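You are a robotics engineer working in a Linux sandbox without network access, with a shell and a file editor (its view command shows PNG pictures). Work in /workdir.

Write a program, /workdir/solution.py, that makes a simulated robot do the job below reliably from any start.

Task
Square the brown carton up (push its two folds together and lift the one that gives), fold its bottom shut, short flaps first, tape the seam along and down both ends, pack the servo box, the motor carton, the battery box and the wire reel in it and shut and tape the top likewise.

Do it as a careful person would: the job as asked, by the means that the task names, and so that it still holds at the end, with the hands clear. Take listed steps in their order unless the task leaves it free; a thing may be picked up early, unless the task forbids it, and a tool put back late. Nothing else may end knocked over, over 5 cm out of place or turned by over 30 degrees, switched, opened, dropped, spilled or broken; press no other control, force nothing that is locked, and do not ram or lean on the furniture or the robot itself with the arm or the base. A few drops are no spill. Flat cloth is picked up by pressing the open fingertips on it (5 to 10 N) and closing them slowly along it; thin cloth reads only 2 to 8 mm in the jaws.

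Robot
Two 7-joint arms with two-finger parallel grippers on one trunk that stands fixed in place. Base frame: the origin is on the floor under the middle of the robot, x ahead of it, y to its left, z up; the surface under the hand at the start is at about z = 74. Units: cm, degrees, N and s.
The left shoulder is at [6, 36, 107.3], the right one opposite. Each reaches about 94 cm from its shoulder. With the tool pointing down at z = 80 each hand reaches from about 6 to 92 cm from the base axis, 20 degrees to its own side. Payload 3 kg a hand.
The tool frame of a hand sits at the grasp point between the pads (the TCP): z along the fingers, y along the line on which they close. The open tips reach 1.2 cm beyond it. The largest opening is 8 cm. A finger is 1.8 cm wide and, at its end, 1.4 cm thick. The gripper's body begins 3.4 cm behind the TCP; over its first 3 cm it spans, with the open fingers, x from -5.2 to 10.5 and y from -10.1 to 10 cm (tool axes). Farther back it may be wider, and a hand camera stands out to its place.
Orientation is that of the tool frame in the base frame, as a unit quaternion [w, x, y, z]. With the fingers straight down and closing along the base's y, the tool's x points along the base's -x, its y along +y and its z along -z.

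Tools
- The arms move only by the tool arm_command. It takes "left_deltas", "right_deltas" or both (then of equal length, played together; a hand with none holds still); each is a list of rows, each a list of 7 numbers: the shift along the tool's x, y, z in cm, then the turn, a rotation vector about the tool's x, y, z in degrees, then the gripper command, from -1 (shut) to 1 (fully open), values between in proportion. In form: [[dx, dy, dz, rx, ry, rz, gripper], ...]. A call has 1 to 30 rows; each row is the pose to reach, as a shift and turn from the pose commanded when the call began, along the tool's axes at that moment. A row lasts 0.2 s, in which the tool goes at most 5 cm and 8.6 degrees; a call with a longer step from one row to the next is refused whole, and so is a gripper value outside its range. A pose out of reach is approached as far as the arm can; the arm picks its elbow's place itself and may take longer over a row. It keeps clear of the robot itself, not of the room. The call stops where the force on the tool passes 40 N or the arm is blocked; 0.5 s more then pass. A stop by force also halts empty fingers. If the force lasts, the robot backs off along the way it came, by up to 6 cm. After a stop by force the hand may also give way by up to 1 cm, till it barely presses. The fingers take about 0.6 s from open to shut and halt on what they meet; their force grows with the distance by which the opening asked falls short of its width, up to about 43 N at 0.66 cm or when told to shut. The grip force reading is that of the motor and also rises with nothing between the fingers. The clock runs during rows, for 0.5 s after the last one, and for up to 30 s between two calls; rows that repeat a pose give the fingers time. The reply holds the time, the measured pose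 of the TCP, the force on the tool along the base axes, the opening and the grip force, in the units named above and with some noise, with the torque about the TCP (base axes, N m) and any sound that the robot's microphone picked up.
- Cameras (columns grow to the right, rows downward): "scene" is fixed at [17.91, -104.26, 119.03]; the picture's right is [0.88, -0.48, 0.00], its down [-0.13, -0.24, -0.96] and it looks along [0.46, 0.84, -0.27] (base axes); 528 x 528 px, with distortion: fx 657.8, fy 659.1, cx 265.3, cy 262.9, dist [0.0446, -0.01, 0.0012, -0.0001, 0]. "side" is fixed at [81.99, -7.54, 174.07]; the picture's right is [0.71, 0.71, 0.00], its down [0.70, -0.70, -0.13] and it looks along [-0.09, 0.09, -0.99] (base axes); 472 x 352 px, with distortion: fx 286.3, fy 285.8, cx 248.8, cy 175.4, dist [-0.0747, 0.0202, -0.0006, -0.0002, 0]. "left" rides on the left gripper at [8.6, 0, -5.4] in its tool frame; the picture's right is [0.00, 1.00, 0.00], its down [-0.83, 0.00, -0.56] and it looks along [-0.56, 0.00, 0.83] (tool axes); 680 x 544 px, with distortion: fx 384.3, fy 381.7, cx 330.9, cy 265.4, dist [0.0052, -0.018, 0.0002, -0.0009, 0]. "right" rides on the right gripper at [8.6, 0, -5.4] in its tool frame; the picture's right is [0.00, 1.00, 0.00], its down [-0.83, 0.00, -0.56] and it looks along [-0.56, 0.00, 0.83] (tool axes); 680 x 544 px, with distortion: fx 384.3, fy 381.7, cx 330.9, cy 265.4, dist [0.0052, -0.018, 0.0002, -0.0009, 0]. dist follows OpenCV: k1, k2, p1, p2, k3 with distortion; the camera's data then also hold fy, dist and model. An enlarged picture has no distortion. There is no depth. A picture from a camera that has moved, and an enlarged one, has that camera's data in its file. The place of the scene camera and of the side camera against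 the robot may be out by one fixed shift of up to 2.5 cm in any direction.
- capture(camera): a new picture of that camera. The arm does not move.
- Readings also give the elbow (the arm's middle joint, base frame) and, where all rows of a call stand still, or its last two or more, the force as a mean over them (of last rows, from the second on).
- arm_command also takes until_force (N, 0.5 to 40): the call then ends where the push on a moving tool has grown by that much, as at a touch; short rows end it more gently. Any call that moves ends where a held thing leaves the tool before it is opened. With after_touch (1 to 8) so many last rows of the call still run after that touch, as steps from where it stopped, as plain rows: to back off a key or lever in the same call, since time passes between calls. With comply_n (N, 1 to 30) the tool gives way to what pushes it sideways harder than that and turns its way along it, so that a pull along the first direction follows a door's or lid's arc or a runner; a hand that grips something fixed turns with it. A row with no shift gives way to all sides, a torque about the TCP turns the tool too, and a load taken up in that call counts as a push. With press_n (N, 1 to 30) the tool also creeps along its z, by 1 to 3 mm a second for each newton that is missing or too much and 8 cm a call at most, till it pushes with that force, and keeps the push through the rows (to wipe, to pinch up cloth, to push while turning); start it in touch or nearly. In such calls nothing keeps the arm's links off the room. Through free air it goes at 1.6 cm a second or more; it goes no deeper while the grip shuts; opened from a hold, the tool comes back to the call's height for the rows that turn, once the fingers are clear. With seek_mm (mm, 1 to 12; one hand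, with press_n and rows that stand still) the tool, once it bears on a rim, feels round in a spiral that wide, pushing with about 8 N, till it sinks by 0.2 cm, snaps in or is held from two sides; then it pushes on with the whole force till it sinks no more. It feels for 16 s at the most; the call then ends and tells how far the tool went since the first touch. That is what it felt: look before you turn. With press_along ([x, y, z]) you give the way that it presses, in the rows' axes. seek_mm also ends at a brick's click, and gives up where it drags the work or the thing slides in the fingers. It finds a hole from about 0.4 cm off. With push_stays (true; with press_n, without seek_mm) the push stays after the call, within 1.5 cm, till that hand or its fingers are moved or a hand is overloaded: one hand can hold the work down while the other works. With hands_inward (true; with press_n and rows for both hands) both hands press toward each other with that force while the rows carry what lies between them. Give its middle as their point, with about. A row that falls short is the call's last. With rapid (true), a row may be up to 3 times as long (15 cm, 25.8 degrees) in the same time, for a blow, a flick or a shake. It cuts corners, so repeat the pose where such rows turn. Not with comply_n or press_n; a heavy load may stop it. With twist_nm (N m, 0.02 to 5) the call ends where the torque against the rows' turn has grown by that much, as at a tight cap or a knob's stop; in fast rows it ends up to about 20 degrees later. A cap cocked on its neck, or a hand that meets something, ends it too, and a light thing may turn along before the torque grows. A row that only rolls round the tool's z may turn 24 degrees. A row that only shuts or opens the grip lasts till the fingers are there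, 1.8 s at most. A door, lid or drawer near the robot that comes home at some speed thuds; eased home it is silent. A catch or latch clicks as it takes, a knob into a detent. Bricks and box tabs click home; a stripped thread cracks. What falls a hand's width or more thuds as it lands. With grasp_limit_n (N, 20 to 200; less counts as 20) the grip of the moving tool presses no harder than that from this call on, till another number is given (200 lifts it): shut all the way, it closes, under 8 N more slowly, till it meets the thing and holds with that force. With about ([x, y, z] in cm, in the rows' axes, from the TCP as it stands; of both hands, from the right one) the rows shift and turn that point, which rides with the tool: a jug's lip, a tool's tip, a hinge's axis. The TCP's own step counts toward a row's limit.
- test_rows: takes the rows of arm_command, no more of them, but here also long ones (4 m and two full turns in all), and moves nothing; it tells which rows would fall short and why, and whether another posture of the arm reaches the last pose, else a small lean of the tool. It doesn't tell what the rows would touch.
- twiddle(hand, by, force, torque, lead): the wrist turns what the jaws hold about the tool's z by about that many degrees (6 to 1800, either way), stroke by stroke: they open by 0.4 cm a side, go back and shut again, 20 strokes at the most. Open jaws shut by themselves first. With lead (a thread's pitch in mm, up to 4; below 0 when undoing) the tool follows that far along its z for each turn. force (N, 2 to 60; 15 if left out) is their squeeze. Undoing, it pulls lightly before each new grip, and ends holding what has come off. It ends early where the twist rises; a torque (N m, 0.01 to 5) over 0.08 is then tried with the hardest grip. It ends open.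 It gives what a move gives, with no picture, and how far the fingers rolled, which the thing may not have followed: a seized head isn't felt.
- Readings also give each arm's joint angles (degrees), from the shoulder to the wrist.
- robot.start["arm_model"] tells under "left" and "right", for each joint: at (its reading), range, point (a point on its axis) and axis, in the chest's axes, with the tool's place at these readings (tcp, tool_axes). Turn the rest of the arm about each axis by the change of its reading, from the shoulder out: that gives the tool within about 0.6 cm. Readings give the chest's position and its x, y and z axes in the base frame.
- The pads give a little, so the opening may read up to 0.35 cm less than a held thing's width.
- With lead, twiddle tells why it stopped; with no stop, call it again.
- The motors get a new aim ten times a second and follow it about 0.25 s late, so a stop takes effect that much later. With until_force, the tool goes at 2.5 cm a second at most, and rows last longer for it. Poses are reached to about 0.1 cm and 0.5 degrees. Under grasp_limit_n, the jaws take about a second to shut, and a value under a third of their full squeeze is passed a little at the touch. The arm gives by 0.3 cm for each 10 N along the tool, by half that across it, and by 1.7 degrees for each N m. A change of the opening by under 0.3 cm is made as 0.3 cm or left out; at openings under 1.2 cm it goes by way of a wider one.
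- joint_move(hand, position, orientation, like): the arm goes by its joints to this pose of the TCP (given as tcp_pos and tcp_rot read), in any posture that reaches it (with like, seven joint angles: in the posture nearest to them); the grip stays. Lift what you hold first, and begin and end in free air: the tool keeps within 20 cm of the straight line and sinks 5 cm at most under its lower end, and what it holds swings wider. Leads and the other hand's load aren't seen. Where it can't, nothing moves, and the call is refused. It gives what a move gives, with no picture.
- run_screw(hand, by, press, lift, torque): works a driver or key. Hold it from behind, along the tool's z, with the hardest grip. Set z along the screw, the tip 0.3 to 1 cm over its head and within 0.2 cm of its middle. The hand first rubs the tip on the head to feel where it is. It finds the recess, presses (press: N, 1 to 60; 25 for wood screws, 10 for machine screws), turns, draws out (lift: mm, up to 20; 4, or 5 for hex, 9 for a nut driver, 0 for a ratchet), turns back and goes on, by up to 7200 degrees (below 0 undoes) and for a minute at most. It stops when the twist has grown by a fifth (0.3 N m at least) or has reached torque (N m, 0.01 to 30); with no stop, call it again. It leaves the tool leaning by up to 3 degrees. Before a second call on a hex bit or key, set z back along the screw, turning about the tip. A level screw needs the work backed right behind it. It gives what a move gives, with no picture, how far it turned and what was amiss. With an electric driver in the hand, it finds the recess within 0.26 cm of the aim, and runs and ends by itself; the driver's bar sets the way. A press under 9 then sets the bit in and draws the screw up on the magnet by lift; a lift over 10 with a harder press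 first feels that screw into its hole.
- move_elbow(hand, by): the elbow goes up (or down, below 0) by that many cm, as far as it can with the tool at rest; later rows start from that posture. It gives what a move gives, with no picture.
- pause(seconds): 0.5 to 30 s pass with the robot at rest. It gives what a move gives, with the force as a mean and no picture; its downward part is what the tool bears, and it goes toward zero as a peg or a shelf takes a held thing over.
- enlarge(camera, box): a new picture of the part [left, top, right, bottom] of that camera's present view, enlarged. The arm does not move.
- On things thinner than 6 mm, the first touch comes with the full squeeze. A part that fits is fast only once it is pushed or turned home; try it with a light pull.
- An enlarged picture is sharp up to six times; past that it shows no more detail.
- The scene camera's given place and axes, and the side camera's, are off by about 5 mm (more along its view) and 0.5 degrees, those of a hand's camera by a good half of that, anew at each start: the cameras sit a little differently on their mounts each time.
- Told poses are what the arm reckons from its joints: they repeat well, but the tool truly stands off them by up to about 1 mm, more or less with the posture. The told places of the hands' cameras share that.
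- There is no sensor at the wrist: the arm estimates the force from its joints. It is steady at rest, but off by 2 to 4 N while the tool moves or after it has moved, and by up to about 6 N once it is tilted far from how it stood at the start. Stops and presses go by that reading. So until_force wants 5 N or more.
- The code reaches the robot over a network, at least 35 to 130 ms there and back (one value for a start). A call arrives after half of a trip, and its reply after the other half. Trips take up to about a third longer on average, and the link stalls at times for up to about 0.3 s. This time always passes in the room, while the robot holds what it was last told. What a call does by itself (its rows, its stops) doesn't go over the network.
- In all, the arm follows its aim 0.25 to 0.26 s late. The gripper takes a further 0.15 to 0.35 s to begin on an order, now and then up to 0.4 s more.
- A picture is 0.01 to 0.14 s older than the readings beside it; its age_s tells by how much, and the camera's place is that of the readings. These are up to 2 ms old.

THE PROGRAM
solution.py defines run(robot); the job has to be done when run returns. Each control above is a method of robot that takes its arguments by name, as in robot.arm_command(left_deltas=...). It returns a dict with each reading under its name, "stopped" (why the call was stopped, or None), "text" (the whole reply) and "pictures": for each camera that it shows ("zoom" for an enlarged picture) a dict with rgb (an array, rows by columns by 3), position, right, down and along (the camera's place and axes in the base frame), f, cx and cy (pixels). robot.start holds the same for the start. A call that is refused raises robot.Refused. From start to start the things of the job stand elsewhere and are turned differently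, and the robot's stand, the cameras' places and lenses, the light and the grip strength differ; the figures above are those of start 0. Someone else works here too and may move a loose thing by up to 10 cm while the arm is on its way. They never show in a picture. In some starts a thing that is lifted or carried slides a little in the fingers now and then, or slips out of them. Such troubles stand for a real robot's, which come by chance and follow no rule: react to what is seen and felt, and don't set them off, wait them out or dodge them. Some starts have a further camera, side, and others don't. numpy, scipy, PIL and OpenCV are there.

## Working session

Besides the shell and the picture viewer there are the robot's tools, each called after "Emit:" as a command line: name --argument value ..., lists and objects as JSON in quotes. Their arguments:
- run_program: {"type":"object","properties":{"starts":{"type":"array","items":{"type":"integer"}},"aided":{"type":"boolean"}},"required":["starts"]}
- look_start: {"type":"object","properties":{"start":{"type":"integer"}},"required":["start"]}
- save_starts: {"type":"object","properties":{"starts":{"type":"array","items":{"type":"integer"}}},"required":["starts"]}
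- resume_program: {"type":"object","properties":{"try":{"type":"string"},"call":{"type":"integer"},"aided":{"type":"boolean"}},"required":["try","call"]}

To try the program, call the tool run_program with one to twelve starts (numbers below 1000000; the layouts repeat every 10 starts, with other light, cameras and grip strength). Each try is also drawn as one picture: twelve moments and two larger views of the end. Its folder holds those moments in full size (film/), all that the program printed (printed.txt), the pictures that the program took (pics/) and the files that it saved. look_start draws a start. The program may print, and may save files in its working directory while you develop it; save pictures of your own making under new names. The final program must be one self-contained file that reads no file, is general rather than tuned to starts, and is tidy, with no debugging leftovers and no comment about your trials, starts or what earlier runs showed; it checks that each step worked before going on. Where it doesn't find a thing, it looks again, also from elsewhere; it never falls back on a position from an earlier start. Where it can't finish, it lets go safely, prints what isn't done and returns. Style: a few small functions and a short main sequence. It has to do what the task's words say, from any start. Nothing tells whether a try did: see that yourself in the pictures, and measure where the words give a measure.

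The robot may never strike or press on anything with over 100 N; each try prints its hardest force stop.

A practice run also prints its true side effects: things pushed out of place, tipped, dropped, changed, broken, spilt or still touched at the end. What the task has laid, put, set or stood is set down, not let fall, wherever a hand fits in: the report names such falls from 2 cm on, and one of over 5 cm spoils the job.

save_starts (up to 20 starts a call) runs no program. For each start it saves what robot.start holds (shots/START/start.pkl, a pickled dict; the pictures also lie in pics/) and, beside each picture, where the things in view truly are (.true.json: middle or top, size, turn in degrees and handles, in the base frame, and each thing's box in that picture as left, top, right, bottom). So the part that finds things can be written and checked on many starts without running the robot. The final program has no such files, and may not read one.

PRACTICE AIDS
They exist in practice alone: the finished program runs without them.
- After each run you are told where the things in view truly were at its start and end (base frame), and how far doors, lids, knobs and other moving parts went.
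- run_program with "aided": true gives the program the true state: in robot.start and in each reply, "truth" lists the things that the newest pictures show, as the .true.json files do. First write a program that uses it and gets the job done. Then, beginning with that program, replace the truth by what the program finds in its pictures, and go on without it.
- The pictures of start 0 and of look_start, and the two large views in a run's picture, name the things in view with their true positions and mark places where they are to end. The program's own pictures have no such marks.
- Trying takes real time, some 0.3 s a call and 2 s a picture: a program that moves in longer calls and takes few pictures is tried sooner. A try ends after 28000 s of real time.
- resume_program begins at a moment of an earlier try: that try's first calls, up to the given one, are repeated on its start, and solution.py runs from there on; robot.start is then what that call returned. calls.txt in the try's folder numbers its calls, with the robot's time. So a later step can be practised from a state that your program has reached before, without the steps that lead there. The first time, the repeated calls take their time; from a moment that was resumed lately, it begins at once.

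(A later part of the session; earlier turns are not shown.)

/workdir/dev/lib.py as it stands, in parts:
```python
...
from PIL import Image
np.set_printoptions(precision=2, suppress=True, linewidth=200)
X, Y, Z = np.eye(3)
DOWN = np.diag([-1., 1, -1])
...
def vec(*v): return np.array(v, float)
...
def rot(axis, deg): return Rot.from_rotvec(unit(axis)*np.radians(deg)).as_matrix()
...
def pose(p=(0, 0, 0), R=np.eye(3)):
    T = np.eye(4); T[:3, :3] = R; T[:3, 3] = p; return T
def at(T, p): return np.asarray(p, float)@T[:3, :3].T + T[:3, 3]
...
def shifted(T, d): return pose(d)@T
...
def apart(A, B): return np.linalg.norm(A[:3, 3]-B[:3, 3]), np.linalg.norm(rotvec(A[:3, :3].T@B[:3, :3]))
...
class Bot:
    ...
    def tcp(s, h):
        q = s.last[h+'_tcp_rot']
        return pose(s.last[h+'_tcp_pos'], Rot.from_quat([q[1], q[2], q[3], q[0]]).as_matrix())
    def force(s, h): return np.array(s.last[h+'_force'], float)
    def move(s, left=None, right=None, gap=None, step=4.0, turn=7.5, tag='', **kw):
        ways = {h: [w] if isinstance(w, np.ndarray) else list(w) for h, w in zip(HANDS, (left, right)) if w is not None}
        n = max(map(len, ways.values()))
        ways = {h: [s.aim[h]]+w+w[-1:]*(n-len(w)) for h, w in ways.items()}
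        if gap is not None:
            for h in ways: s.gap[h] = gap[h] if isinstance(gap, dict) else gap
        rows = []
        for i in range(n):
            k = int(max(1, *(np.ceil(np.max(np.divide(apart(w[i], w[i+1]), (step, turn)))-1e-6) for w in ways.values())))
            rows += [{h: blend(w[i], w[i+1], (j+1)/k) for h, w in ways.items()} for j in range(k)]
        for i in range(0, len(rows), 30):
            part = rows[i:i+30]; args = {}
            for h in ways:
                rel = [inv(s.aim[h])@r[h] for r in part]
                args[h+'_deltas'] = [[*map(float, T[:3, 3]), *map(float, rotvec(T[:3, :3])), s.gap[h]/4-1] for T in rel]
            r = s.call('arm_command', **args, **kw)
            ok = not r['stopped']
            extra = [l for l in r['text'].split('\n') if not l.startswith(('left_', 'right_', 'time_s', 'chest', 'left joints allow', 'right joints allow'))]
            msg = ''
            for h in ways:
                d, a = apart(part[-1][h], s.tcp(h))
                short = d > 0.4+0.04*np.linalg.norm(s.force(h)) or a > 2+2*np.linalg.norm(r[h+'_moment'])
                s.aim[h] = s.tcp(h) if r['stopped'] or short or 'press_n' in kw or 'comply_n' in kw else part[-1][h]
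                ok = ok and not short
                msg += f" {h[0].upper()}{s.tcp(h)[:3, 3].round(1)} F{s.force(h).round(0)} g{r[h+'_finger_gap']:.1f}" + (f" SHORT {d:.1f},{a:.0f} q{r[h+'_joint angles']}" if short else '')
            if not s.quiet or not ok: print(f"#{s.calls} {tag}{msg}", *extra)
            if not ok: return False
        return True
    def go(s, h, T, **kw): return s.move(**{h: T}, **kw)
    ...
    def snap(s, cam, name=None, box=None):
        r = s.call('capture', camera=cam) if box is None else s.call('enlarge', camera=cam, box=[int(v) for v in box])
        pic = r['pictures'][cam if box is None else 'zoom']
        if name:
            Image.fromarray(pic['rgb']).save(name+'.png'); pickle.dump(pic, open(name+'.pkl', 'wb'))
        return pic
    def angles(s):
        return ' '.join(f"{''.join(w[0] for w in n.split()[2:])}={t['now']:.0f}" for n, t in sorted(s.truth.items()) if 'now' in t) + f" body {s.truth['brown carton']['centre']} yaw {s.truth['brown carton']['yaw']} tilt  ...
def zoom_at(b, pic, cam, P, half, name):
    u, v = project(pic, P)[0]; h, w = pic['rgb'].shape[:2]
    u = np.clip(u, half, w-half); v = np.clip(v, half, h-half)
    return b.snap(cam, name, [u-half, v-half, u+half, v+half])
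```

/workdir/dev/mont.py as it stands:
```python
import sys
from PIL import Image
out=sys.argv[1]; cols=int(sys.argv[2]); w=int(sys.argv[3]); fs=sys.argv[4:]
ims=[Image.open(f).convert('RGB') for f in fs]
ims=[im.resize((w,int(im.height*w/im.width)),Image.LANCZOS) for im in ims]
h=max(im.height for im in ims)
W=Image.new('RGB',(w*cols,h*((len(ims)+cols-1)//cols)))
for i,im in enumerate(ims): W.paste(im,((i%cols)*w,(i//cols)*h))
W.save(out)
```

Emit:
run_program --starts '[7]' --aided true

```text
start 7: the program ran to its end; ended at 27 s after 22 calls; force stops 1, the hardest at 43 N; side effects: none; picture: runs/006_start7/film.png
truly, at the start (base frame, cm): brown carton middle [71.0, 0.5, 74.2], turned -90.0 degrees; servo box middle [66.9, 36.7, 76.1], turned 76.0 degrees; brown carton inside top [66.5, 0.5, 81.8], turned -90.0 degrees; motor carton middle [69.9, 45.0, 75.9], turned 158.0 degrees; battery box middle [77.1, 33.4, 76.0], turned 67.0 degrees; wire reel middle [80.1, 41.9, 76.0], turned 72.0 degrees; brown carton back bottom flap middle [62.1, -14.5, 75.1], turned to 0.0 degrees (shut 90.0, open 0.0); brown carton front bottom flap middle [62.1, 0.5, 74.2], turned to 0.0 degrees (shut 90.0, open 0.0); brown carton left bottom flap middle [62.5, 4.0, 74.8], turned to 0.0 degrees (shut 90.0, open 0.0); brown carton right bottom flap middle [62.5, -18.0, 74.4], turned to -0.0 degrees (shut 90.0, open 0.0); brown carton back wall middle [71.0, -14.5, 75.1], turned to 178.0 degrees (shut 90.0, open 0.0); brown carton left wall middle [71.0, 4.0, 74.8], turned to 2.0 degrees (shut 90.0, open 0.0); brown carton right wall middle [71.0, -18.1, 74.4], turned to 2.0 degrees (shut 90.0, open 0.0); spares tray middle [73.5, 39.2, 74.6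], turned 72.0 degrees; brown carton back top flap middle [79.9, -14.5, 75.1], turned to 0.0 degrees (shut 90.0, open 0.0); brown carton front top flap middle [79.9, 0.5, 74.2], turned to 0.0 degrees (shut 90.0, open 0.0)
truly, at the end (base frame, cm): brown carton middle [71.3, 2.2, 74.2], turned -90.0 degrees; servo box middle [66.9, 36.7, 76.1], turned 76.0 degrees; brown carton inside top [66.9, 2.2, 81.8], turned -90.0 degrees; motor carton middle [69.9, 45.0, 75.9], turned 158.0 degrees; battery box middle [77.1, 33.4, 76.0], turned 67.0 degrees; wire reel middle [80.1, 41.9, 76.0], turned 72.0 degrees; brown carton left wall middle [71.3, 5.7, 74.8], turned to 2.0 degrees (shut 90.0, open 0.0); red tape gun middle [72.0, -39.0, 76.9], turned 0.0 degrees; brown carton left bottom flap middle [62.8, 5.7, 74.8], turned to 0.1 degrees (shut 90.0, open 0.0); brown carton left top flap middle [79.8, 5.7, 74.8], turned to 0.1 degrees (shut 90.0, open 0.0); brown carton front bottom flap middle [62.4, 2.2, 74.2], turned to 0.1 degrees (shut 90.0, open 0.0); brown carton front top flap middle [80.2, 2.2, 74.2], turned to -0.1 degrees (shut 90.0, open 0.0); brown carton right wall middle [71.4, -16.3, 74.4], turned to 2.0 degrees (shut 90.0, open 0.0); brown carton right top flap middle [79.9, -16.3, 74.5], turned to 0.1 degrees (shut 90.0, open 0.0); brown carton right bottom flap middle [62.9, -16.3, 74.4], turned to 0.1 degrees (shut 90.0, open 0.0); spares tray middle [73.5, 39.2, 74.6], turned 72.0 degrees
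truly, parts that move: brown carton back bottom flap turns from 90 (shut) to 0 (open) degrees: 0 at the start, 0 to 0 on the way, 0 at the end; brown carton front bottom flap turns from 90 (shut) to 0 (open) degrees: 0 at the start, 0 to 0.1 on the way, 0.1 at the end; brown carton left bottom flap turns from 90 (shut) to 0 (open) degrees: 0 at the start, 0 to 0.1 on the way, 0.1 at the end; brown carton right bottom flap turns from 90 (shut) to 0 (open) degrees: -0 at the start, -0 to 0.1 on the way, 0.1 at the end; brown carton back wall turns from 90 (shut) to 0 (open) degrees: 178 at the start, 178 to 178 on the way, 178 at the end; brown carton left wall turns from 90 (shut) to 0 (open) degrees: 2 at the start, 2 to 2 on the way, 2 at the end; brown carton right wall turns from 90 (shut) to 0 (open) degrees: 2 at the start, 2 to 2 on the way, 2 at the end; brown carton back top flap turns from 90 (shut) to 0 (open) degrees: 0 at the start, 0 to 0.3 on the way, 0.3 at the end
#1  L[71.  13.5 85.2] F[-0. -1. -1.] g4.0 R[ 71.  -27.3  85.2] F[ 1.  0. -0.] g4.0
#2  L[71.  13.5 75.4] F[-1. -0.  2.] g4.0 R[ 71.  -27.2  75.5] F[0. 2. 0.] g4.0
#3  L[71.  12.7 75.4] F[-0.  1.  0.] g4.0
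#4  R[ 71.1 -25.7  75.5] F[ 1. -7.  1.] g4.0
bbf=0 btf=0 bw=178 fbf=0 ftf=0 lbf=0 ltf=0 lw=2 rbf=-0 rtf=-0 rw=2 body [71.1, 1.1, 74.2] yaw -90.0 tilt 0
y0 -25.0
#6  L[71.  13.2 75.3] F[-1.  7. -0.] g4.0 R[ 71.  -25.6  76.5] F[ 1. -9.  0.] g4.0
bbf=0 btf=0 bw=178 fbf=0 ftf=0 lbf=0 ltf=0 lw=2 rbf=-0 rtf=-0 rw=2 body [71.1, 1.3, 74.5] yaw -90.0 tilt 2
#8  L[71.1 13.2 75.3] F[-1.  9. -0.] g4.0 R[ 71.1 -25.4  77.5] F[  2. -10.   0.] g4.0
bbf=0 btf=0 bw=178 fbf=0 ftf=0 lbf=0 ltf=0 lw=2 rbf=-0 rtf=-0 rw=2 body [71.1, 1.4, 74.8] yaw -90.0 tilt 3
#10  L[71.1 13.4 75.3] F[-2. 12. -1.] g4.0 R[ 71.  -25.2  79.1] F[  2. -11.   1.] g4.0
bbf=0 btf=0 bw=178 fbf=0 ftf=0 lbf=0 ltf=0 lw=2 rbf=-0 rtf=-0 rw=2 body [71.1, 1.5, 75.3] yaw -90.0 tilt 5
#12  L[71.1 13.6 75.4] F[-2. 13.  0.] g4.0 R[ 71.  -24.8  81.2] F[  1. -15.   1.] g4.0
bbf=0 btf=0 bw=178 fbf=0 ftf=0 lbf=0 ltf=0 lw=2 rbf=-0 rtf=-0 rw=2 body [71.1, 1.7, 76.0] yaw -90.0 tilt 8
#14  L[71.1 14.  75.4] F[-5. 19.  1.] g4.0 R[ 71.2 -24.   83.6] F[  1. -21.   5.] g4.0
bbf=0 btf=0 bw=178 fbf=0 ftf=0 lbf=0 ltf=0 lw=2 rbf=-0 rtf=-0 rw=2 body [71.2, 2.2, 76.9] yaw -90.0 tilt 12
#16  L[71.3 14.7 75.5] F[-3. 28. -2.] g4.0 SHORT 1.7,1 q[-9.9, 54.4, 27.9, 95.9, -2.7, 30.5, -80.7] R[ 71.4 -22.7  86.6] F[  1. -36.  10.] g4.0 SHORT 2.0,1 q[6.4, 35.3, 6.0, 99.3, -6.2, 46.1, -74.3]
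bbf=0 btf=0 bw=178 fbf=0 ftf=0 lbf=0 ltf=0 lw=2 rbf=-0 rtf=-0 rw=2 body [71.3, 3.0, 77.9] yaw -90.0 tilt 17
#18  L[71.3 14.6 75.5] F[-0.  1. -1.] g4.0 SHORT 1.6,8 q[-10.2, 54.4, 28.2, 95.9, -2.6, 30.5, -81.0] R[ 71.4 -22.5  86.7] F[1. 0. 0.] g4.0 SHORT 5.1,1 q[6.5, 35.3, 6.0, 99.2, -6.3, 46.3, -74.1] stops so far: 1, the hardest at 43 N stopped in row 2 (right hand): the force on the tool passed its limit at 43 N (the readings are from after the stop); the commanded pose is now the measured one
bbf=0 btf=0 bw=178 fbf=0 ftf=-0 lbf=0 ltf=0 lw=2 rbf=0 rtf=0 rw=2 body [71.3, 2.2, 74.2] yaw -90.0 tilt 0
#20  R[ 71.4 -34.8  86.7] F[ 2.  1. -0.] g4.0 stops so far: 1, the hardest at 43 N
bbf=0 btf=0 bw=178 fbf=0 ftf=-0 lbf=0 ltf=0 lw=2 rbf=0 rtf=0 rw=2 body [71.3, 2.2, 74.2] yaw -90.0 tilt 0
```

```bash
cd /workdir; cat > dev/e.py <<'E'
def carton_frame(b):
    t = b.truth['brown carton']
    return pose([*t['centre'][:2], 74], rot(Z, t['yaw']+90))
RL, RR = rot(Z, -90)@DOWN, rot(Z, 90)@DOWN
E = (-0.9, 0, 1.2)
def run(robot):
    b = Bot(robot); C = carton_frame(b); sc = robot.start['pictures']['scene']
    def tipat(p, R, tip=E): return C@pose(vec(*p)-R@vec(*tip), R)
    b.move(tipat((0, 13, 10), RL, E), tipat((0, -28, 10), RR, E), gap=4)
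    b.move(tipat((0, 13, .3), RL, E), tipat((0, -28, .3), RR, E), step=2)
    b.snap('left', 'l', [230, 250, 430, 410]); b.snap('right', 'r', [230, 250, 430, 410])
    zoom_at(b, sc, 'scene', at(C, (-5, -26, 1)), 44, 'sz')
    for name, tl, tr, hl, hr, lift in [('flatR', 0, 0, .12, .25, 'right'), ('flatL', 0, 0, .12, .25, 'left'), ('edgeR', 12, 20, .5, .95, 'right'), ('edgeL', 12, 20, .5, .95, 'left')]:
        print(name); C = carton_frame(b)
        Rl, Rr = rot(X, -tl)@RL, rot(X, tr)@RR
        b.quiet = True
        b.move(tipat((0, 12, hl), Rl), tipat((0, -27, hr), Rr), step=1)
        b.quiet = False
        for y, z in [(0.6, 0), (1.2, 0), (1.2, .6), (1.5, 1.5), (1.7, 3)]:
            b.move(tipat((0, 11-y, hl+z*(lift == 'left')), Rl), tipat((0, -26+y, hr+z*(lift == 'right')), Rr), step=0.3)
            if z in (1.5, 3): b.snap('scene'); print(b.angles())
        b.quiet = True
        b.move(tipat((0, 11-.6, hl), Rl), tipat((0, -26+.6, hr), Rr), step=0.5)
        b.move(tipat((0, 12, hl), Rl), tipat((0, -27, hr), Rr), step=0.5)
        b.snap('scene')
E
cat dev/lib.py dev/e.py > solution.py
```

```text
(no output)
```

Emit:
run_program --starts '[7]' --aided true

```text
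start 7: the program ran to its end; ended at 61 s after 49 calls; force stops 8, the hardest at 45 N; side effects: sp gun is still touched; picture: runs/007_start7/film.png
truly, at the start (base frame, cm): brown carton middle [71.0, 0.5, 74.2], turned -90.0 degrees; servo box middle [66.9, 36.7, 76.1], turned 76.0 degrees; brown carton inside top [66.5, 0.5, 81.8], turned -90.0 degrees; motor carton middle [69.9, 45.0, 75.9], turned 158.0 degrees; battery box middle [77.1, 33.4, 76.0], turned 67.0 degrees; wire reel middle [80.1, 41.9, 76.0], turned 72.0 degrees; brown carton back bottom flap middle [62.1, -14.5, 75.1], turned to 0.0 degrees (shut 90.0, open 0.0); brown carton front bottom flap middle [62.1, 0.5, 74.2], turned to 0.0 degrees (shut 90.0, open 0.0); brown carton left bottom flap middle [62.5, 4.0, 74.8], turned to 0.0 degrees (shut 90.0, open 0.0); brown carton right bottom flap middle [62.5, -18.0, 74.4], turned to -0.0 degrees (shut 90.0, open 0.0); brown carton back wall middle [71.0, -14.5, 75.1], turned to 178.0 degrees (shut 90.0, open 0.0); brown carton left wall middle [71.0, 4.0, 74.8], turned to 2.0 degrees (shut 90.0, open 0.0); brown carton right wall middle [71.0, -18.1, 74.4], turned to 2.0 degrees (shut 90.0, open 0.0); spares tray middle [73.5, 39.2, 74.6], turned 72.0 degrees; brown carton back top flap middle [79.9, -14.5, 75.1], turned to 0.0 degrees (shut 90.0, open 0.0); brown carton front top flap middle [79.9, 0.5, 74.2], turned to 0.0 degrees (shut 90.0, open 0.0)
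truly, at the end (base frame, cm): brown carton middle [70.1, -8.5, 74.2], turned -86.0 degrees; servo box middle [66.9, 36.7, 76.1], turned 76.0 degrees; brown carton inside top [65.6, -8.8, 81.8], turned -86.0 degrees; motor carton middle [69.9, 45.0, 75.9], turned 158.0 degrees; battery box middle [77.1, 33.4, 76.0], turned 67.0 degrees; wire reel middle [80.1, 41.9, 76.0], turned 72.0 degrees; brown carton right wall middle [71.4, -26.9, 74.4], turned to 2.0 degrees (shut 90.0, open 0.0); brown carton left wall middle [69.9, -5.0, 74.8], turned to 2.0 degrees (shut 90.0, open 0.0); brown carton back wall middle [71.1, -23.4, 75.1], turned to 178.0 degrees (shut 90.0, open 0.0); red tape gun middle [71.6, -45.4, 76.9], turned 2.0 degrees; brown carton right top flap middle [79.8, -26.3, 74.4], turned to 0.1 degrees (shut 90.0, open 0.0); brown carton right bottom flap middle [62.9, -27.5, 74.4], turned to 0.1 degrees (shut 90.0, open 0.0); brown carton left bottom flap middle [61.4, -5.5, 74.8], turned to 0.0 degrees (shut 90.0, open 0.0); brown carton left top flap middle [78.3, -4.4, 74.8], turned to 0.0 degrees (shut 90.0, open 0.0); brown carton back top flap middle [80.0, -22.8, 75.1], turned to 0.0 degrees (shut 90.0, open 0.0); brown carton back bottom flap middle [62.3, -24.0, 75.1], turned to 0.0 degrees (shut 90.0, open 0.0)
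truly, parts that move: brown carton back bottom flap turns from 90 (shut) to 0 (open) degrees: 0 at the start, 0 to 0 on the way, 0 at the end; brown carton front bottom flap turns from 90 (shut) to 0 (open) degrees: 0 at the start, 0 to 0 on the way, 0 at the end; brown carton left bottom flap turns from 90 (shut) to 0 (open) degrees: 0 at the start, 0 to 0 on the way, 0 at the end; brown carton right bottom flap turns from 90 (shut) to 0 (open) degrees: -0 at the start, -0 to 0.1 on the way, 0.1 at the end; brown carton back wall turns from 90 (shut) to 0 (open) degrees: 178 at the start, 176.1 to 178 on the way, 178 at the end; brown carton left wall turns from 90 (shut) to 0 (open) degrees: 2 at the start, 2 to 3.9 on the way, 2 at the end; brown carton right wall turns from 90 (shut) to 0 (open) degrees: 2 at the start, 2 to 3.9 on the way, 2 at the end; brown carton back top flap turns from 90 (shut) to 0 (open) degrees: 0 at the start, 0 to 0 on the way, 0 at the end
; the commanded pose is now the measured one
edgeL
#39  L[69.   5.9 75.5] F[0. 0. 1.] g4.0 R[ 72.5 -35.1  77.4] F[ 3.  8. 26.] g4.0 SHORT 1.8,3 q[-20.0, 47.9, 20.0, 97.4, 3.5, 38.5, -103.2] stops so far: 4, the hardest at 45 N
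#40  L[69.1  4.7 75.5] F[-1. -1.  1.] g4.0 SHORT 0.6,0 q[7.9, 53.4, 19.2, 91.7, -7.9, 31.7, -60.6] R[ 72.5 -35.5  77.2] F[ 1.  1. -1.] g4.0 SHORT 2.2,5 q[-18.6, 47.7, 18.4, 97.3, 2.0, 38.4, -101.6] stops so far: 5, the hardest at 45 N stopped in row 6 (right hand): the force on the tool passed its limit at 44 N (the readings are from after the stop); the commanded pose is now the measured one
#41  L[69.2  3.6 75.5] F[-1.  1. -0.] g4.0 R[ 72.4 -33.6  77.5] F[ 0. -8. 26.] g4.0 SHORT 1.9,3 q[-19.4, 47.8, 20.5, 97.7, 3.6, 38.4, -102.0] stops so far: 5, the hardest at 45 N
#42  L[69.3  3.5 75.9] F[-0. -2. -0.] g4.0 R[ 72.5 -34.1  77.1] F[ 0. -1.  7.] g4.0 SHORT 1.7,5 q[-17.6, 47.6, 18.6, 97.7, 2.0, 37.7, -100.0] stops so far: 6, the hardest at 45 N stopped in row 6 (right hand): the force on the tool passed its limit at 43 N (the readings are from after the stop); the commanded pose is now the measured one
#43  L[69.2  3.3 77. ] F[-1.  0.  0.] g4.0 R[ 72.4 -33.3  77.5] F[ 3. -4. 24.] g4.0 SHORT 1.9,3 q[-19.1, 47.9, 20.6, 97.5, 3.4, 38.7, -101.5] stops so far: 6, the hardest at 45 N
bbf=0 btf=0 bw=178 fbf=0 ftf=0 lbf=0 ltf=0 lw=2 rbf=0 rtf=0 rw=2 body [70.1, -8.5, 74.2] yaw -86.0 tilt 0
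#45  L[69.2  3.  77.9] F[ 0. -3. -1.] g4.0 SHORT 0.6,0 q[9.0, 51.7, 19.7, 90.7, -7.7, 34.3, -59.2] R[ 72.5 -33.7  77.2] F[ 3. -0. -0.] g4.0 SHORT 1.8,5 q[-17.7, 47.7, 19.1, 97.7, 2.0, 37.9, -100.1] stops so far: 7, the hardest at 45 N stopped in row 6 (right hand): the force on the tool passed its limit at 42 N (the readings are from after the stop); the commanded pose is now the measured one
bbf=0 btf=0 bw=178 fbf=0 ftf=0 lbf=0 ltf=0 lw=2 rbf=0 rtf=0 rw=2 body [70.1, -8.5, 74.2] yaw -86.0 tilt 0
#47  L[69.1  4.4 75.5] F[-1. -0. -0.] g4.0 R[ 72.4 -33.4  77.4] F[ 3.  8. 26.] g4.0 SHORT 1.8,3 q[-18.9, 47.9, 20.4, 97.7, 2.9, 38.1, -101.6] stops so far: 7, the hardest at 45 N
#48  L[69.   4.8 75.6] F[-1. -2.  0.] g4.0 SHORT 0.9,0 q[7.8, 53.4, 19.3, 91.8, -8.1, 31.8, -60.6] R[ 72.4 -34.4  77.3] F[3. 1. 1.] g4.0 SHORT 2.0,6 q[-17.5, 47.2, 18.3, 98.1, 1.3, 37.5, -99.5] stops so far: 8, the hardest at 45 N stopped in row 4 (right hand): the force on the tool passed its limit at 41 N (the readings are from after the stop); the commanded pose is now the measured one
```

```bash
cd /workdir/runs/007_start7; cut -c1-200 printed.txt | head -32; python3 ../../dev/mont.py /workdir/tmp/m.png 3 500 l.png r.png sz.png
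```

```text
#1  L[71.  14.5 85.3] F[-0. -1. -0.] g4.0 R[ 70.9 -28.3  85.2] F[0. 0. 0.] g4.0
#2  L[71.  14.4 75.6] F[-0.  0.  2.] g4.0 R[ 71.1 -28.3  75.6] F[-0.  1.  1.] g4.0
flatR
#7  L[71.1 12.4 75.3] F[-1. 10.  1.] g4.0 R[ 71.  -26.3  75.5] F[ 1. -8.  2.] g4.0
#8  L[71.2 12.3 75.3] F[-0. 19.  2.] g4.0 SHORT 1.2,1 q[10.5, 52.4, 11.0, 88.6, -14.5, 40.6, -61.5] R[ 71.1 -26.3  75.5] F[  1. -20.   4.] g4.0
#9  L[71.1 11.8 75.3] F[-2. 30.  4.] g4.0 R[ 71.1 -26.8  76. ] F[  1. -28.   1.] g4.0 SHORT 1.6,1 q[4.3, 45.6, 4.0, 99.7, -6.1, 35.0, -77.8]
#10  L[71.2 12.  75.2] F[-1. -0.  1.] g4.0 SHORT 1.2,1 q[10.8, 52.5, 11.0, 88.4, -14.6, 40.8, -61.2] R[ 71.1 -26.3  76.7] F[0. 3. 2.] g4.0 SHORT 1.4,1 q[4.9, 44.9, 3.9, 99.7, -6.5, 35.9, -77.0] stops 
bbf=0 btf=0 bw=178 fbf=0 ftf=0 lbf=0 ltf=0 lw=2 rbf=-0 rtf=-0 rw=2 body [71.1, 0.2, 74.2] yaw -90.0 tilt 0
#12  L[71.  10.9 75.3] F[-0. -0.  0.] g4.0 R[ 71.  -24.8  78.5] F[2. 2. 2.] g4.0 stops so far: 1, the hardest at 45 N
bbf=0 btf=0 bw=178 fbf=0 ftf=0 lbf=0 ltf=0 lw=2 rbf=-0 rtf=-0 rw=2 body [71.0, -1.0, 74.2] yaw -90.0 tilt 0
flatL
#18  L[70.7  8.8 75.3] F[-1. -1.  1.] g4.0 R[ 71.6 -29.2  76. ] F[ 1. -2.  9.] g4.0 stops so far: 1, the hardest at 45 N
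#19  L[70.7  8.2 75.3] F[-1.  0.  1.] g4.0 R[ 71.6 -28.6  76. ] F[ 1. -3. 10.] g4.0 stops so far: 1, the hardest at 45 N
#20  L[70.7  8.2 76. ] F[ 0. -0. -1.] g4.0 R[ 71.6 -28.6  76. ] F[ 2. -3. 10.] g4.0 stops so far: 1, the hardest at 45 N
#21  L[70.8  8.1 76.7] F[-1.  2. -1.] g4.0 R[ 71.5 -28.4  76. ] F[ 1. -4. 10.] g4.0 stops so far: 1, the hardest at 45 N
bbf=0 btf=0 bw=178 fbf=0 ftf=0 lbf=0 ltf=0 lw=2 rbf=0 rtf=0 rw=2 body [70.8, -3.7, 74.8] yaw -88.0 tilt 2
#23  L[70.8  8.  78.2] F[ 1.  5. -2.] g4.0 R[ 71.6 -28.4  76.1] F[ 1. -9. 12.] g4.0 stops so far: 1, the hardest at 45 N
bbf=0 btf=0 bw=178 fbf=0 ftf=0 lbf=0 ltf=0 lw=2 rbf=0 rtf=0 rw=2 body [70.8, -3.8, 75.9] yaw -88.0 tilt 5
edgeR
#28  L[70.3  7.4 75.4] F[-1. -0.  0.] g4.0 R[ 72.2 -34.   77.2] F[ 2.  6. 24.] g4.0 SHORT 1.5,4 q[-17.5, 47.1, 18.3, 98.9, 4.1, 36.6, -100.0] stops so far: 1, the hardest at 45 N
#29  L[70.4  6.1 75.4] F[ 0. -3.  0.] g4.0 R[ 72.3 -34.2  77.2] F[0. 0. 1.] g4.0 SHORT 2.3,5 q[-17.2, 46.9, 17.9, 99.0, 3.6, 36.2, -99.2] stops so far: 2, the hardest at 45 N stopped in row 7 (right h
#30  L[70.3  5.3 75.6] F[-0.  0.  0.] g4.0 R[ 72.1 -32.1  77.5] F[ 1. -4. 27.] g4.0 SHORT 1.8,3 q[-17.3, 47.1, 19.7, 99.0, 4.7, 36.6, -99.3] stops so far: 2, the hardest at 45 N
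#31  L[70.3  5.1 75.5] F[-1. -1.  0.] g4.0 R[ 72.2 -32.4  77.3] F[ 2. -1. -0.] g4.0 SHORT 1.2,4 q[-16.7, 46.9, 18.9, 99.2, 3.9, 36.2, -98.6] stops so far: 3, the hardest at 45 N stopped in row 5 (righ
#32  L[70.3  5.1 75.5] F[-0. -0. -0.] g4.0 R[ 71.8 -31.4  77.9] F[ 4. -1.  9.] g4.0 stops so far: 3, the hardest at 45 N
bbf=0 btf=0 bw=178 fbf=0 ftf=0 lbf=0 ltf=0 lw=2 rbf=0 rtf=0 rw=2 body [70.0, -7.3, 74.2] yaw -86.0 tilt 0
#34  L[70.3  4.8 75.5] F[-1. -1.  0.] g4.0 R[ 71.6 -31.1  78.9] F[2. 2. 0.] g4.0 stops so far: 3, the hardest at 45 N
bbf=0 btf=0 bw=178 fbf=0 ftf=0 lbf=0 ltf=0 lw=2 rbf=0 rtf=0 rw=2 body [70.0, -7.4, 74.2] yaw -86.0 tilt 0
#36  L[70.4  5.9 75.5] F[-1. -0.  0.] g4.0 R[ 72.  -32.   77.4] F[-1.  7. 26.] g4.0 SHORT 1.7,4 q[-17.0, 46.9, 19.4, 99.6, 4.2, 35.8, -98.6] stops so far: 3, the hardest at 45 N
#37  L[70.3  6.5 75.5] F[-0. -1. -0.] g4.0 SHORT 0.8,0 q[6.0, 54.2, 19.6, 90.1, -8.1, 33.5, -63.9] R[ 72.2 -33.2  77. ] F[ 4. -2. -1.] g4.0 SHORT 1.6,5 q[-16.1, 46.9, 17.8, 99.0, 2.8, 36.1, -97.4] sto
edgeL
#39  L[69.   5.9 75.5] F[0. 0. 1.] g4.0 R[ 72.5 -35.1  77.4] F[ 3.  8. 26.] g4.0 SHORT 1.8,3 q[-20.0, 47.9, 20.0, 97.4, 3.5, 38.5, -103.2] stops so far: 4, the hardest at 45 N
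#40  L[69.1  4.7 75.5] F[-1. -1.  1.] g4.0 SHORT 0.6,0 q[7.9, 53.4, 19.2, 91.7, -7.9, 31.7, -60.6] R[ 72.5 -35.5  77.2] F[ 1.  1. -1.] g4.0 SHORT 2.2,5 q[-18.6, 47.7, 18.4, 97.3, 2.0, 38.4, -101.6] st
```

View /workdir/tmp/m.png

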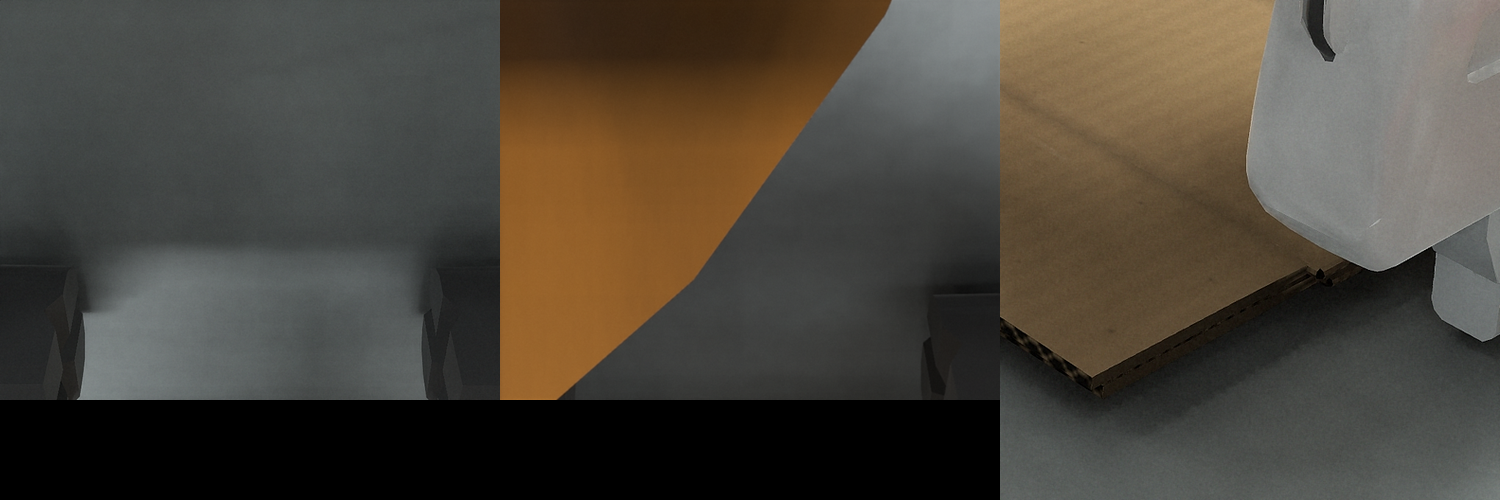

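```bash
cd /workdir; python3 - <<'E'
s=open('dev/lib.py').read()
a=s.index("            ok = not r['stopped']"); e=s.index("            if not s.quiet or not ok")
s=s[:a]+'''            extra = [l[:260] for l in r['text'].split('\\n') if not l.startswith(('left_', 'right_', 'time_s', 'chest', 'left joints allow', 'right joints allow', 'stops so far'))]
            reset = 'now the measured' in r['text']
            ok = not r['stopped'] and not reset
            msg = ''
            for h in ways:
                d, a = apart(part[-1][h], s.tcp(h))
                s.aim[h] = s.tcp(h) if not ok or 'press_n' in kw or 'comply_n' in kw else part[-1][h]
                msg += f" {h[0].upper()}{s.tcp(h)[:3, 3].round(1)} F{s.force(h).round(0)} g{r[h+'_finger_gap']:.1f}" + (f" off {d:.1f},{a:.0f}" if d > .3 or a > 1.5 else '')
'''+s[e:]
s=s.replace("np.set_printoptions(precision=2, suppress=True, linewidth=200)","np.set_printoptions(precision=2, suppress=True, linewidth=200, formatter={'float': lambda v: f'{round(v, 2)+0:g}'})")
s=s.replace('''f"{''.join(w[0] for w in n.split()[2:])}={t['now']:.0f}"''','''f"{''.join(w[0] for w in n.split()[2:])}={t['now']+0:.0f}"''')
open('dev/lib.py','w').write(s)
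E
cat > dev/e.py <<'E'
def carton_frame(b):
    t = b.truth['brown carton']
    return pose([*t['centre'][:2], 74], rot(Z, t['yaw']+90))
RL, RR = rot(Z, 90)@DOWN, rot(Z, -90)@DOWN
E = (0.9, 0, 1.2)
def run(robot):
    b = Bot(robot); C = carton_frame(b); sc = robot.start['pictures']['scene']
    def tipat(p, R, tip=E): return C@pose(vec(*p)-R@vec(*tip), R)
    b.go('right', pose((95, -20, 100), DOWN)); print(b.last['text'][-500:], b.last['stopped'])
    b.go('right', pose((65, -20, 100), DOWN))
    b.go('right', shifted(b.aim['right'], (30, 0, 0)), until_force=10); print(b.last['text'][-400:], b.last['stopped'])
    b.quiet = True
    b.move(tipat((0, 17, 10), RL, E), tipat((0, -27, 10), RR, E), gap=4)
    b.move(tipat((0, 17, .3), RL, E), tipat((0, -27, .3), RR, E), step=2)
    b.go('right', tipat((0, -22, .3), RR, E), step=1); b.snap('scene')
    b.go('right', tipat((0, -23, .3), RR, E), step=1)
    for name, tl, tr, hl, hr, lift in [('flatL', 0, 0, .1, .25, 'left'), ('slightR', 6, 8, .25, .55, 'right'), ('edgeR', 12, 20, .42, .8, 'right'), ('edgeL', 12, 20, .42, .8, 'left'), ('overR', 6, -8, .25, .2, 'right')]:
        print(name); C = carton_frame(b)
        Rl, Rr = rot(X, -tl)@RL, rot(X, tr)@RR
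        b.quiet = True
        b.move(tipat((0, 12, hl), Rl), tipat((0, -27, hr), Rr), step=1)
        b.quiet = False
        for y, z in [(0.9, 0), (0.9, 1), (1.4, 1.5), (1.7, 2)]:
            b.move(tipat((0, 11-y, hl+z*(lift == 'left')), Rl), tipat((0, -26+y, hr+z*(lift == 'right')), Rr), step=0.3)
            if z > 0: b.snap('scene'); print('   ', b.truth['brown carton right wall']['now'], b.truth['brown carton']['tilt'])
        b.quiet = True
        b.move(tipat((0, 11-.4, hl), Rl), tipat((0, -26+.4, hr), Rr), step=0.5)
        b.move(tipat((0, 12, hl), Rl), tipat((0, -27, hr), Rr), step=0.5)
        b.snap('scene'); print('after', b.truth['brown carton right wall']['now'])
E
cat dev/lib.py dev/e.py > solution.py
```

```text
(no output)
```

Emit:
run_program --starts '[7]' --aided true

```text
start 7: the program ran to its end; ended at 81 s after 63 calls; force stops 1, the hardest at 40 N; side effects: sp carton back bottom is still touched; picture: runs/008_start7/film.png
truly, at the start (base frame, cm): brown carton middle [71.0, 0.5, 74.2], turned -90.0 degrees; servo box middle [66.9, 36.7, 76.1], turned 76.0 degrees; brown carton inside top [66.5, 0.5, 81.8], turned -90.0 degrees; motor carton middle [69.9, 45.0, 75.9], turned 158.0 degrees; battery box middle [77.1, 33.4, 76.0], turned 67.0 degrees; wire reel middle [80.1, 41.9, 76.0], turned 72.0 degrees; brown carton back bottom flap middle [62.1, -14.5, 75.1], turned to 0.0 degrees (shut 90.0, open 0.0); brown carton front bottom flap middle [62.1, 0.5, 74.2], turned to 0.0 degrees (shut 90.0, open 0.0); brown carton left bottom flap middle [62.5, 4.0, 74.8], turned to 0.0 degrees (shut 90.0, open 0.0); brown carton right bottom flap middle [62.5, -18.0, 74.4], turned to -0.0 degrees (shut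 90.0, open 0.0); brown carton back wall middle [71.0, -14.5, 75.1], turned to 178.0 degrees (shut 90.0, open 0.0); brown carton left wall middle [71.0, 4.0, 74.8], turned to 2.0 degrees (shut 90.0, open 0.0); brown carton right wall middle [71.0, -18.1, 74.4], turned to 2.0 degrees (shut 90.0, open 0.0); spares tray middle [73.5, 39.2, 74.6], turned 72.0 degrees; brown carton back top flap middle [79.9, -14.5, 75.1], turned to 0.0 degrees (shut 90.0, open 0.0); brown carton front top flap middle [79.9, 0.5, 74.2], turned to 0.0 degrees (shut 90.0, open 0.0)
truly, at the end (base frame, cm): brown carton middle [78.0, -11.4, 74.6], turned -51.0 degrees; servo box middle [66.9, 36.7, 76.1], turned 76.0 degrees; brown carton inside top [74.7, -14.4, 82.2], turned -51.0 degrees; motor carton middle [69.9, 45.0, 75.9], turned 158.0 degrees; battery box middle [77.1, 33.4, 76.0], turned 67.0 degrees; wire reel middle [80.1, 41.9, 76.0], turned 72.0 degrees; brown carton right bottom flap middle [83.0, -31.1, 74.2], turned to -0.0 degrees (shut 90.0, open 0.0); brown carton back bottom flap middle [80.5, -28.7, 74.9], turned to 0.5 degrees (shut 90.0, open 0.0); red tape gun middle [82.2, -43.6, 76.9], turned -29.0 degrees; brown carton back wall middle [87.4, -23.1, 74.9], turned to 178.0 degrees (shut 90.0, open 0.0); brown carton left wall middle [75.8, -8.7, 75.3], turned to 2.0 degrees (shut 90.0, open 0.0); brown carton left top flap middle [82.3, -3.3, 75.3], turned to 0.0 degrees (shut 90.0, open 0.0); brown carton left bottom flap middle [69.2, -14.1, 75.3], turned to -0.0 degrees (shut 90.0, open 0.0); brown carton front top flap middle [84.8, -5.8, 74.6], turned to -0.0 degrees (shut 90.0, open 0.0); brown carton back top flap middle [94.3, -17.4, 75.0], turned to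 -0.0 degrees (shut 90.0, open 0.0); brown carton front bottom flap middle [71.1, -17.0, 74.6], turned to 0.3 degrees (shut 90.0, open 0.0)
truly, parts that move: brown carton back bottom flap turns from 90 (shut) to 0 (open) degrees: 0 at the start, 0 to 0.5 on the way, 0.5 at the end; brown carton front bottom flap turns from 90 (shut) to 0 (open) degrees: 0 at the start, 0 to 0.4 on the way, 0.3 at the end; brown carton left bottom flap turns from 90 (shut) to 0 (open) degrees: 0 at the start, 0 to 0 on the way, -0 at the end; brown carton right bottom flap turns from 90 (shut) to 0 (open) degrees: -0 at the start, -0.1 to 0.4 on the way, -0 at the end; brown carton back wall turns from 90 (shut) to 0 (open) degrees: 178 at the start, 178 to 178 on the way, 178 at the end; brown carton left wall turns from 90 (shut) to 0 (open) degrees: 2 at the start, 2 to 2 on the way, 2 at the end; brown carton right wall turns from 90 (shut) to 0 (open) degrees: 2 at the start, 2 to 2 on the way, 2 at the end; brown carton back top flap turns from 90 (shut) to 0 (open) degrees: 0 at the start, 0 to 0 on the way, -0 at the end
1.4, -0.4]
right_moment: [-0.08, -0.09, 0.03]
right_finger_gap: 8.0
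right_gripper_force: 0.1
right_joint angles: [14.2, 63.7, -0.7, 29.2, 0.6, 87.1, 13.8]
right_elbow: [37.0, -28.31, 113.91]
right joints allow a turn about the tool's z of: [110.0, -220.0]
chest position: [0.01, -0.02, 107.3]
chest axes: [[1.0, 0.0, 0.0], [0.0, 1.0, 0.0], [0.0, 0.0, 1.0]] None
flatL
#10  L[74 15.7 75.3] F[3 11 0] g4.0 off 0.7,0 R[59.8 -19.6 75.9] F[-2 -18 22] g4.0 off 11.8,2
#11  L[74 15.7 76.2] F[3 10 -2] g4.0 off 0.7,0 R[59.8 -19.6 75.9] F[-3 -18 23] g4.0 off 11.8,2
    2.0 3
#13  L[74.1 15.6 76.7] F[3 18 -3] g4.0 off 1.2,0 R[59.9 -19.3 76] F[-4 -22 25] g4.0 off 11.7,2
    2.0 4
#15  L[74.1 15.6 77.2] F[5 22 -2] g3.9 off 1.4,1 R[59.9 -19 76] F[-4 -24 26] g4.0 off 11.7,2
    2.0 5
after 2.0
slightR
#21  L[74.4 14.3 75.4] F[3 6 0] g4.0 off 0.5,1 R[59.6 -20.7 75.9] F[-2 -15 20] g4.0 off 11.8,2
#22  L[74.3 13.9 75.4] F[-1 -1 0] g4.0 R[59.2 -20.1 76.2] F[1 -1 0] g4.0 off 12.3,0
    2.0 2
#24  L[74.3 13.4 75.4] F[-1 0 1] g4.0 R[59.3 -19.6 76.6] F[1 0 0] g4.0 off 12.2,0
    2.0 1
#26  L[74.3 13.2 75.4] F[1 0 0] g4.0 R[59.3 -19.3 77.1] F[1 -1 2] g4.0 off 12.2,0
    2.0 1
after 2.0
edgeR
#32  L[73.1 11 75.5] F[-2 -1 0] g4.0 R[59 -23.8 76.1] F[1 -7 21] g4.0 off 11.8,2
#33  L[73.1 11 75.4] F[-2 0 0] g4.0 R[58.7 -23.4 76.3] F[2 1 3] g4.0 off 12.2,0
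    2.0 2
#35  L[73.1 10.6 75.4] F[0 1 -1] g4.0 R[58.8 -22.8 76.7] F[2 2 0] g4.0 off 12.2,0
    2.0 2
#37  L[73 10.2 75.4] F[0 0 0] g4.0 R[58.7 -22.5 77.2] F[1 1 0] g4.0 off 12.2,0
    2.0 2
after 2.0
edgeL
#43  L[70.1 7.9 75.4] F[-1 -1 0] g4.0 R[58.7 -27.2 76.2] F[3 -7 21] g4.0 off 11.7,2
#44  L[70.1 7.9 76.4] F[-1 0 -1] g4.0 R[58.7 -27.1 76.2] F[3 -5 21] g4.0 off 11.7,2
    2.0 2
#46  L[70.2 7.3 77] F[-1 0 0] g4.0 R[58.7 -26.7 76.2] F[3 -6 22] g4.0 off 11.7,2
    2.0 2
#48  L[70.1 7.1 77.4] F[0 0 0] g4.0 R[58.7 -26.3 76.2] F[3 -5 20] g4.0 off 11.7,2
    2.0 2
#50  L[70.1 8.5 75.4] F[0 0 1] g4.0 R[58.6 -26.8 76.2] F[3 2 3] g4.0 off 12.0,2 stopped in row 5 (left hand): the force on the tool passed its limit at 40 N (the readings are from after the stop); the commanded pose is now the measured one
after 2.0
overR
#54  L[69.2 2.4 75.4] F[-1 0 0] g4.0 R[82.3 -32.6 76.2] F[2 -5 15] g4.0 off 0.8,0
#55  L[69.3 2.4 75.4] F[-1 0 0] g4.0 R[81.9 -32.3 76.3] F[1 1 2] g4.0
    2.0 1
#57  L[69.5 1.8 75.4] F[-1 0 2] g4.0 R[81.8 -31.9 76.8] F[-1 0 0] g4.0
    2.0 0
#59  L[69.6 1.6 75.4] F[0 -2 0] g4.0 R[81.6 -31.6 77.2] F[0 0 1] g4.0
    2.0 0
after 2.0
```

```bash
cd /workdir; cat $(ls -d runs/* | tail -1)/printed.txt | cut -c1-330 | head -48
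```

```text
#1  R[83.2 -16.8 99.5] F[0 0 0] g8.0 off 12.2,0 right hand out of reach, approached as far as the arm can: row 10 (row 10: the arm is stretched; short by 1.0 cm and 0.0 degrees)
 -0.1, 0.3]
right_moment: [-0.09, -0.16, 0.02]
right_finger_gap: 8.0
right_gripper_force: 0.2
right_joint angles: [14.4, 63.3, -1.4, 29.9, 1.3, 86.7, 13.6]
right_elbow: [37.0, -28.29, 114.1]
right hand out of reach, approached as far as the arm can: row 10 (row 10: the arm is stretched; short by 1.0 cm and 0.0 degrees)
right joints allow a turn about the tool's z of: [110.0, -220.0]
chest position: [0.01, -0.03, 107.3]
chest axes: [[1.0, 0.0, -0.0001], [0.0, 1.0, 0.0001], [0.0001, -0.0001, 1.0]] None
#2  R[53.2 -16.8 99.6] F[2 1 1] g8.0 off 12.3,0
#3  R[83.2 -16.8 99.6] F[0 1 0] g8.0 off 12.2,0
: [0.001, 0.0, 1.0, 0.0]
right_force: [0.4, 1.4, -0.4]
right_moment: [-0.08, -0.09, 0.03]
right_finger_gap: 8.0
right_gripper_force: 0.1
right_joint angles: [14.2, 63.7, -0.7, 29.2, 0.6, 87.1, 13.8]
right_elbow: [37.0, -28.31, 113.91]
right joints allow a turn about the tool's z of: [110.0, -220.0]
chest position: [0.01, -0.02, 107.3]
chest axes: [[1.0, 0.0, 0.0], [0.0, 1.0, 0.0], [0.0, 0.0, 1.0]] None
flatL
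#10  L[74 15.7 75.3] F[3 11 0] g4.0 off 0.7,0 R[59.8 -19.6 75.9] F[-2 -18 22] g4.0 off 11.8,2
#11  L[74 15.7 76.2] F[3 10 -2] g4.0 off 0.7,0 R[59.8 -19.6 75.9] F[-3 -18 23] g4.0 off 11.8,2
    2.0 3
#13  L[74.1 15.6 76.7] F[3 18 -3] g4.0 off 1.2,0 R[59.9 -19.3 76] F[-4 -22 25] g4.0 off 11.7,2
    2.0 4
#15  L[74.1 15.6 77.2] F[5 22 -2] g3.9 off 1.4,1 R[59.9 -19 76] F[-4 -24 26] g4.0 off 11.7,2
    2.0 5
after 2.0
slightR
#21  L[74.4 14.3 75.4] F[3 6 0] g4.0 off 0.5,1 R[59.6 -20.7 75.9] F[-2 -15 20] g4.0 off 11.8,2
#22  L[74.3 13.9 75.4] F[-1 -1 0] g4.0 R[59.2 -20.1 76.2] F[1 -1 0] g4.0 off 12.3,0
    2.0 2
#24  L[74.3 13.4 75.4] F[-1 0 1] g4.0 R[59.3 -19.6 76.6] F[1 0 0] g4.0 off 12.2,0
    2.0 1
#26  L[74.3 13.2 75.4] F[1 0 0] g4.0 R[59.3 -19.3 77.1] F[1 -1 2] g4.0 off 12.2,0
    2.0 1
after 2.0
edgeR
#32  L[73.1 11 75.5] F[-2 -1 0] g4.0 R[59 -23.8 76.1] F[1 -7 21] g4.0 off 11.8,2
#33  L[73.1 11 75.4] F[-2 0 0] g4.0 R[58.7 -23.4 76.3] F[2 1 3] g4.0 off 12.2,0
    2.0 2
#35  L[73.1 10.6 75.4] F[0 1 -1] g4.0 R[58.8 -22.8 76.7] F[2 2 0] g4.0 off 12.2,0
    2.0 2
#37  L[73 10.2 75.4] F[0 0 0] g4.0 R[58.7 -22.5 77.2] F[1 1 0] g4.0 off 12.2,0
```

```bash
cd /workdir; python3 - <<'E'
s=open('dev/lib.py').read()
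s=s.replace("reset = 'now the measured' in r['text']","reset = 'now the measured' in r['text'] or 'out of reach' in r['text']")
s=s.replace("""                s.aim[h] = s.tcp(h) if not ok or""","""                lost = d > 1+0.08*np.linalg.norm(s.force(h))
                if lost and ok: print('LOST?', r['text'])
                s.aim[h] = s.tcp(h) if not ok or lost or""")
open('dev/lib.py','w').write(s)
s=open('dev/e.py').read()
s='\n'.join(l for l in s.split('\n') if '(95, -20' not in l and '(65, -20' not in l and '(30, 0, 0)' not in l)
open('dev/e.py','w').write(s)
E
cat dev/lib.py dev/e.py > solution.py
```

```text
(no output)
```

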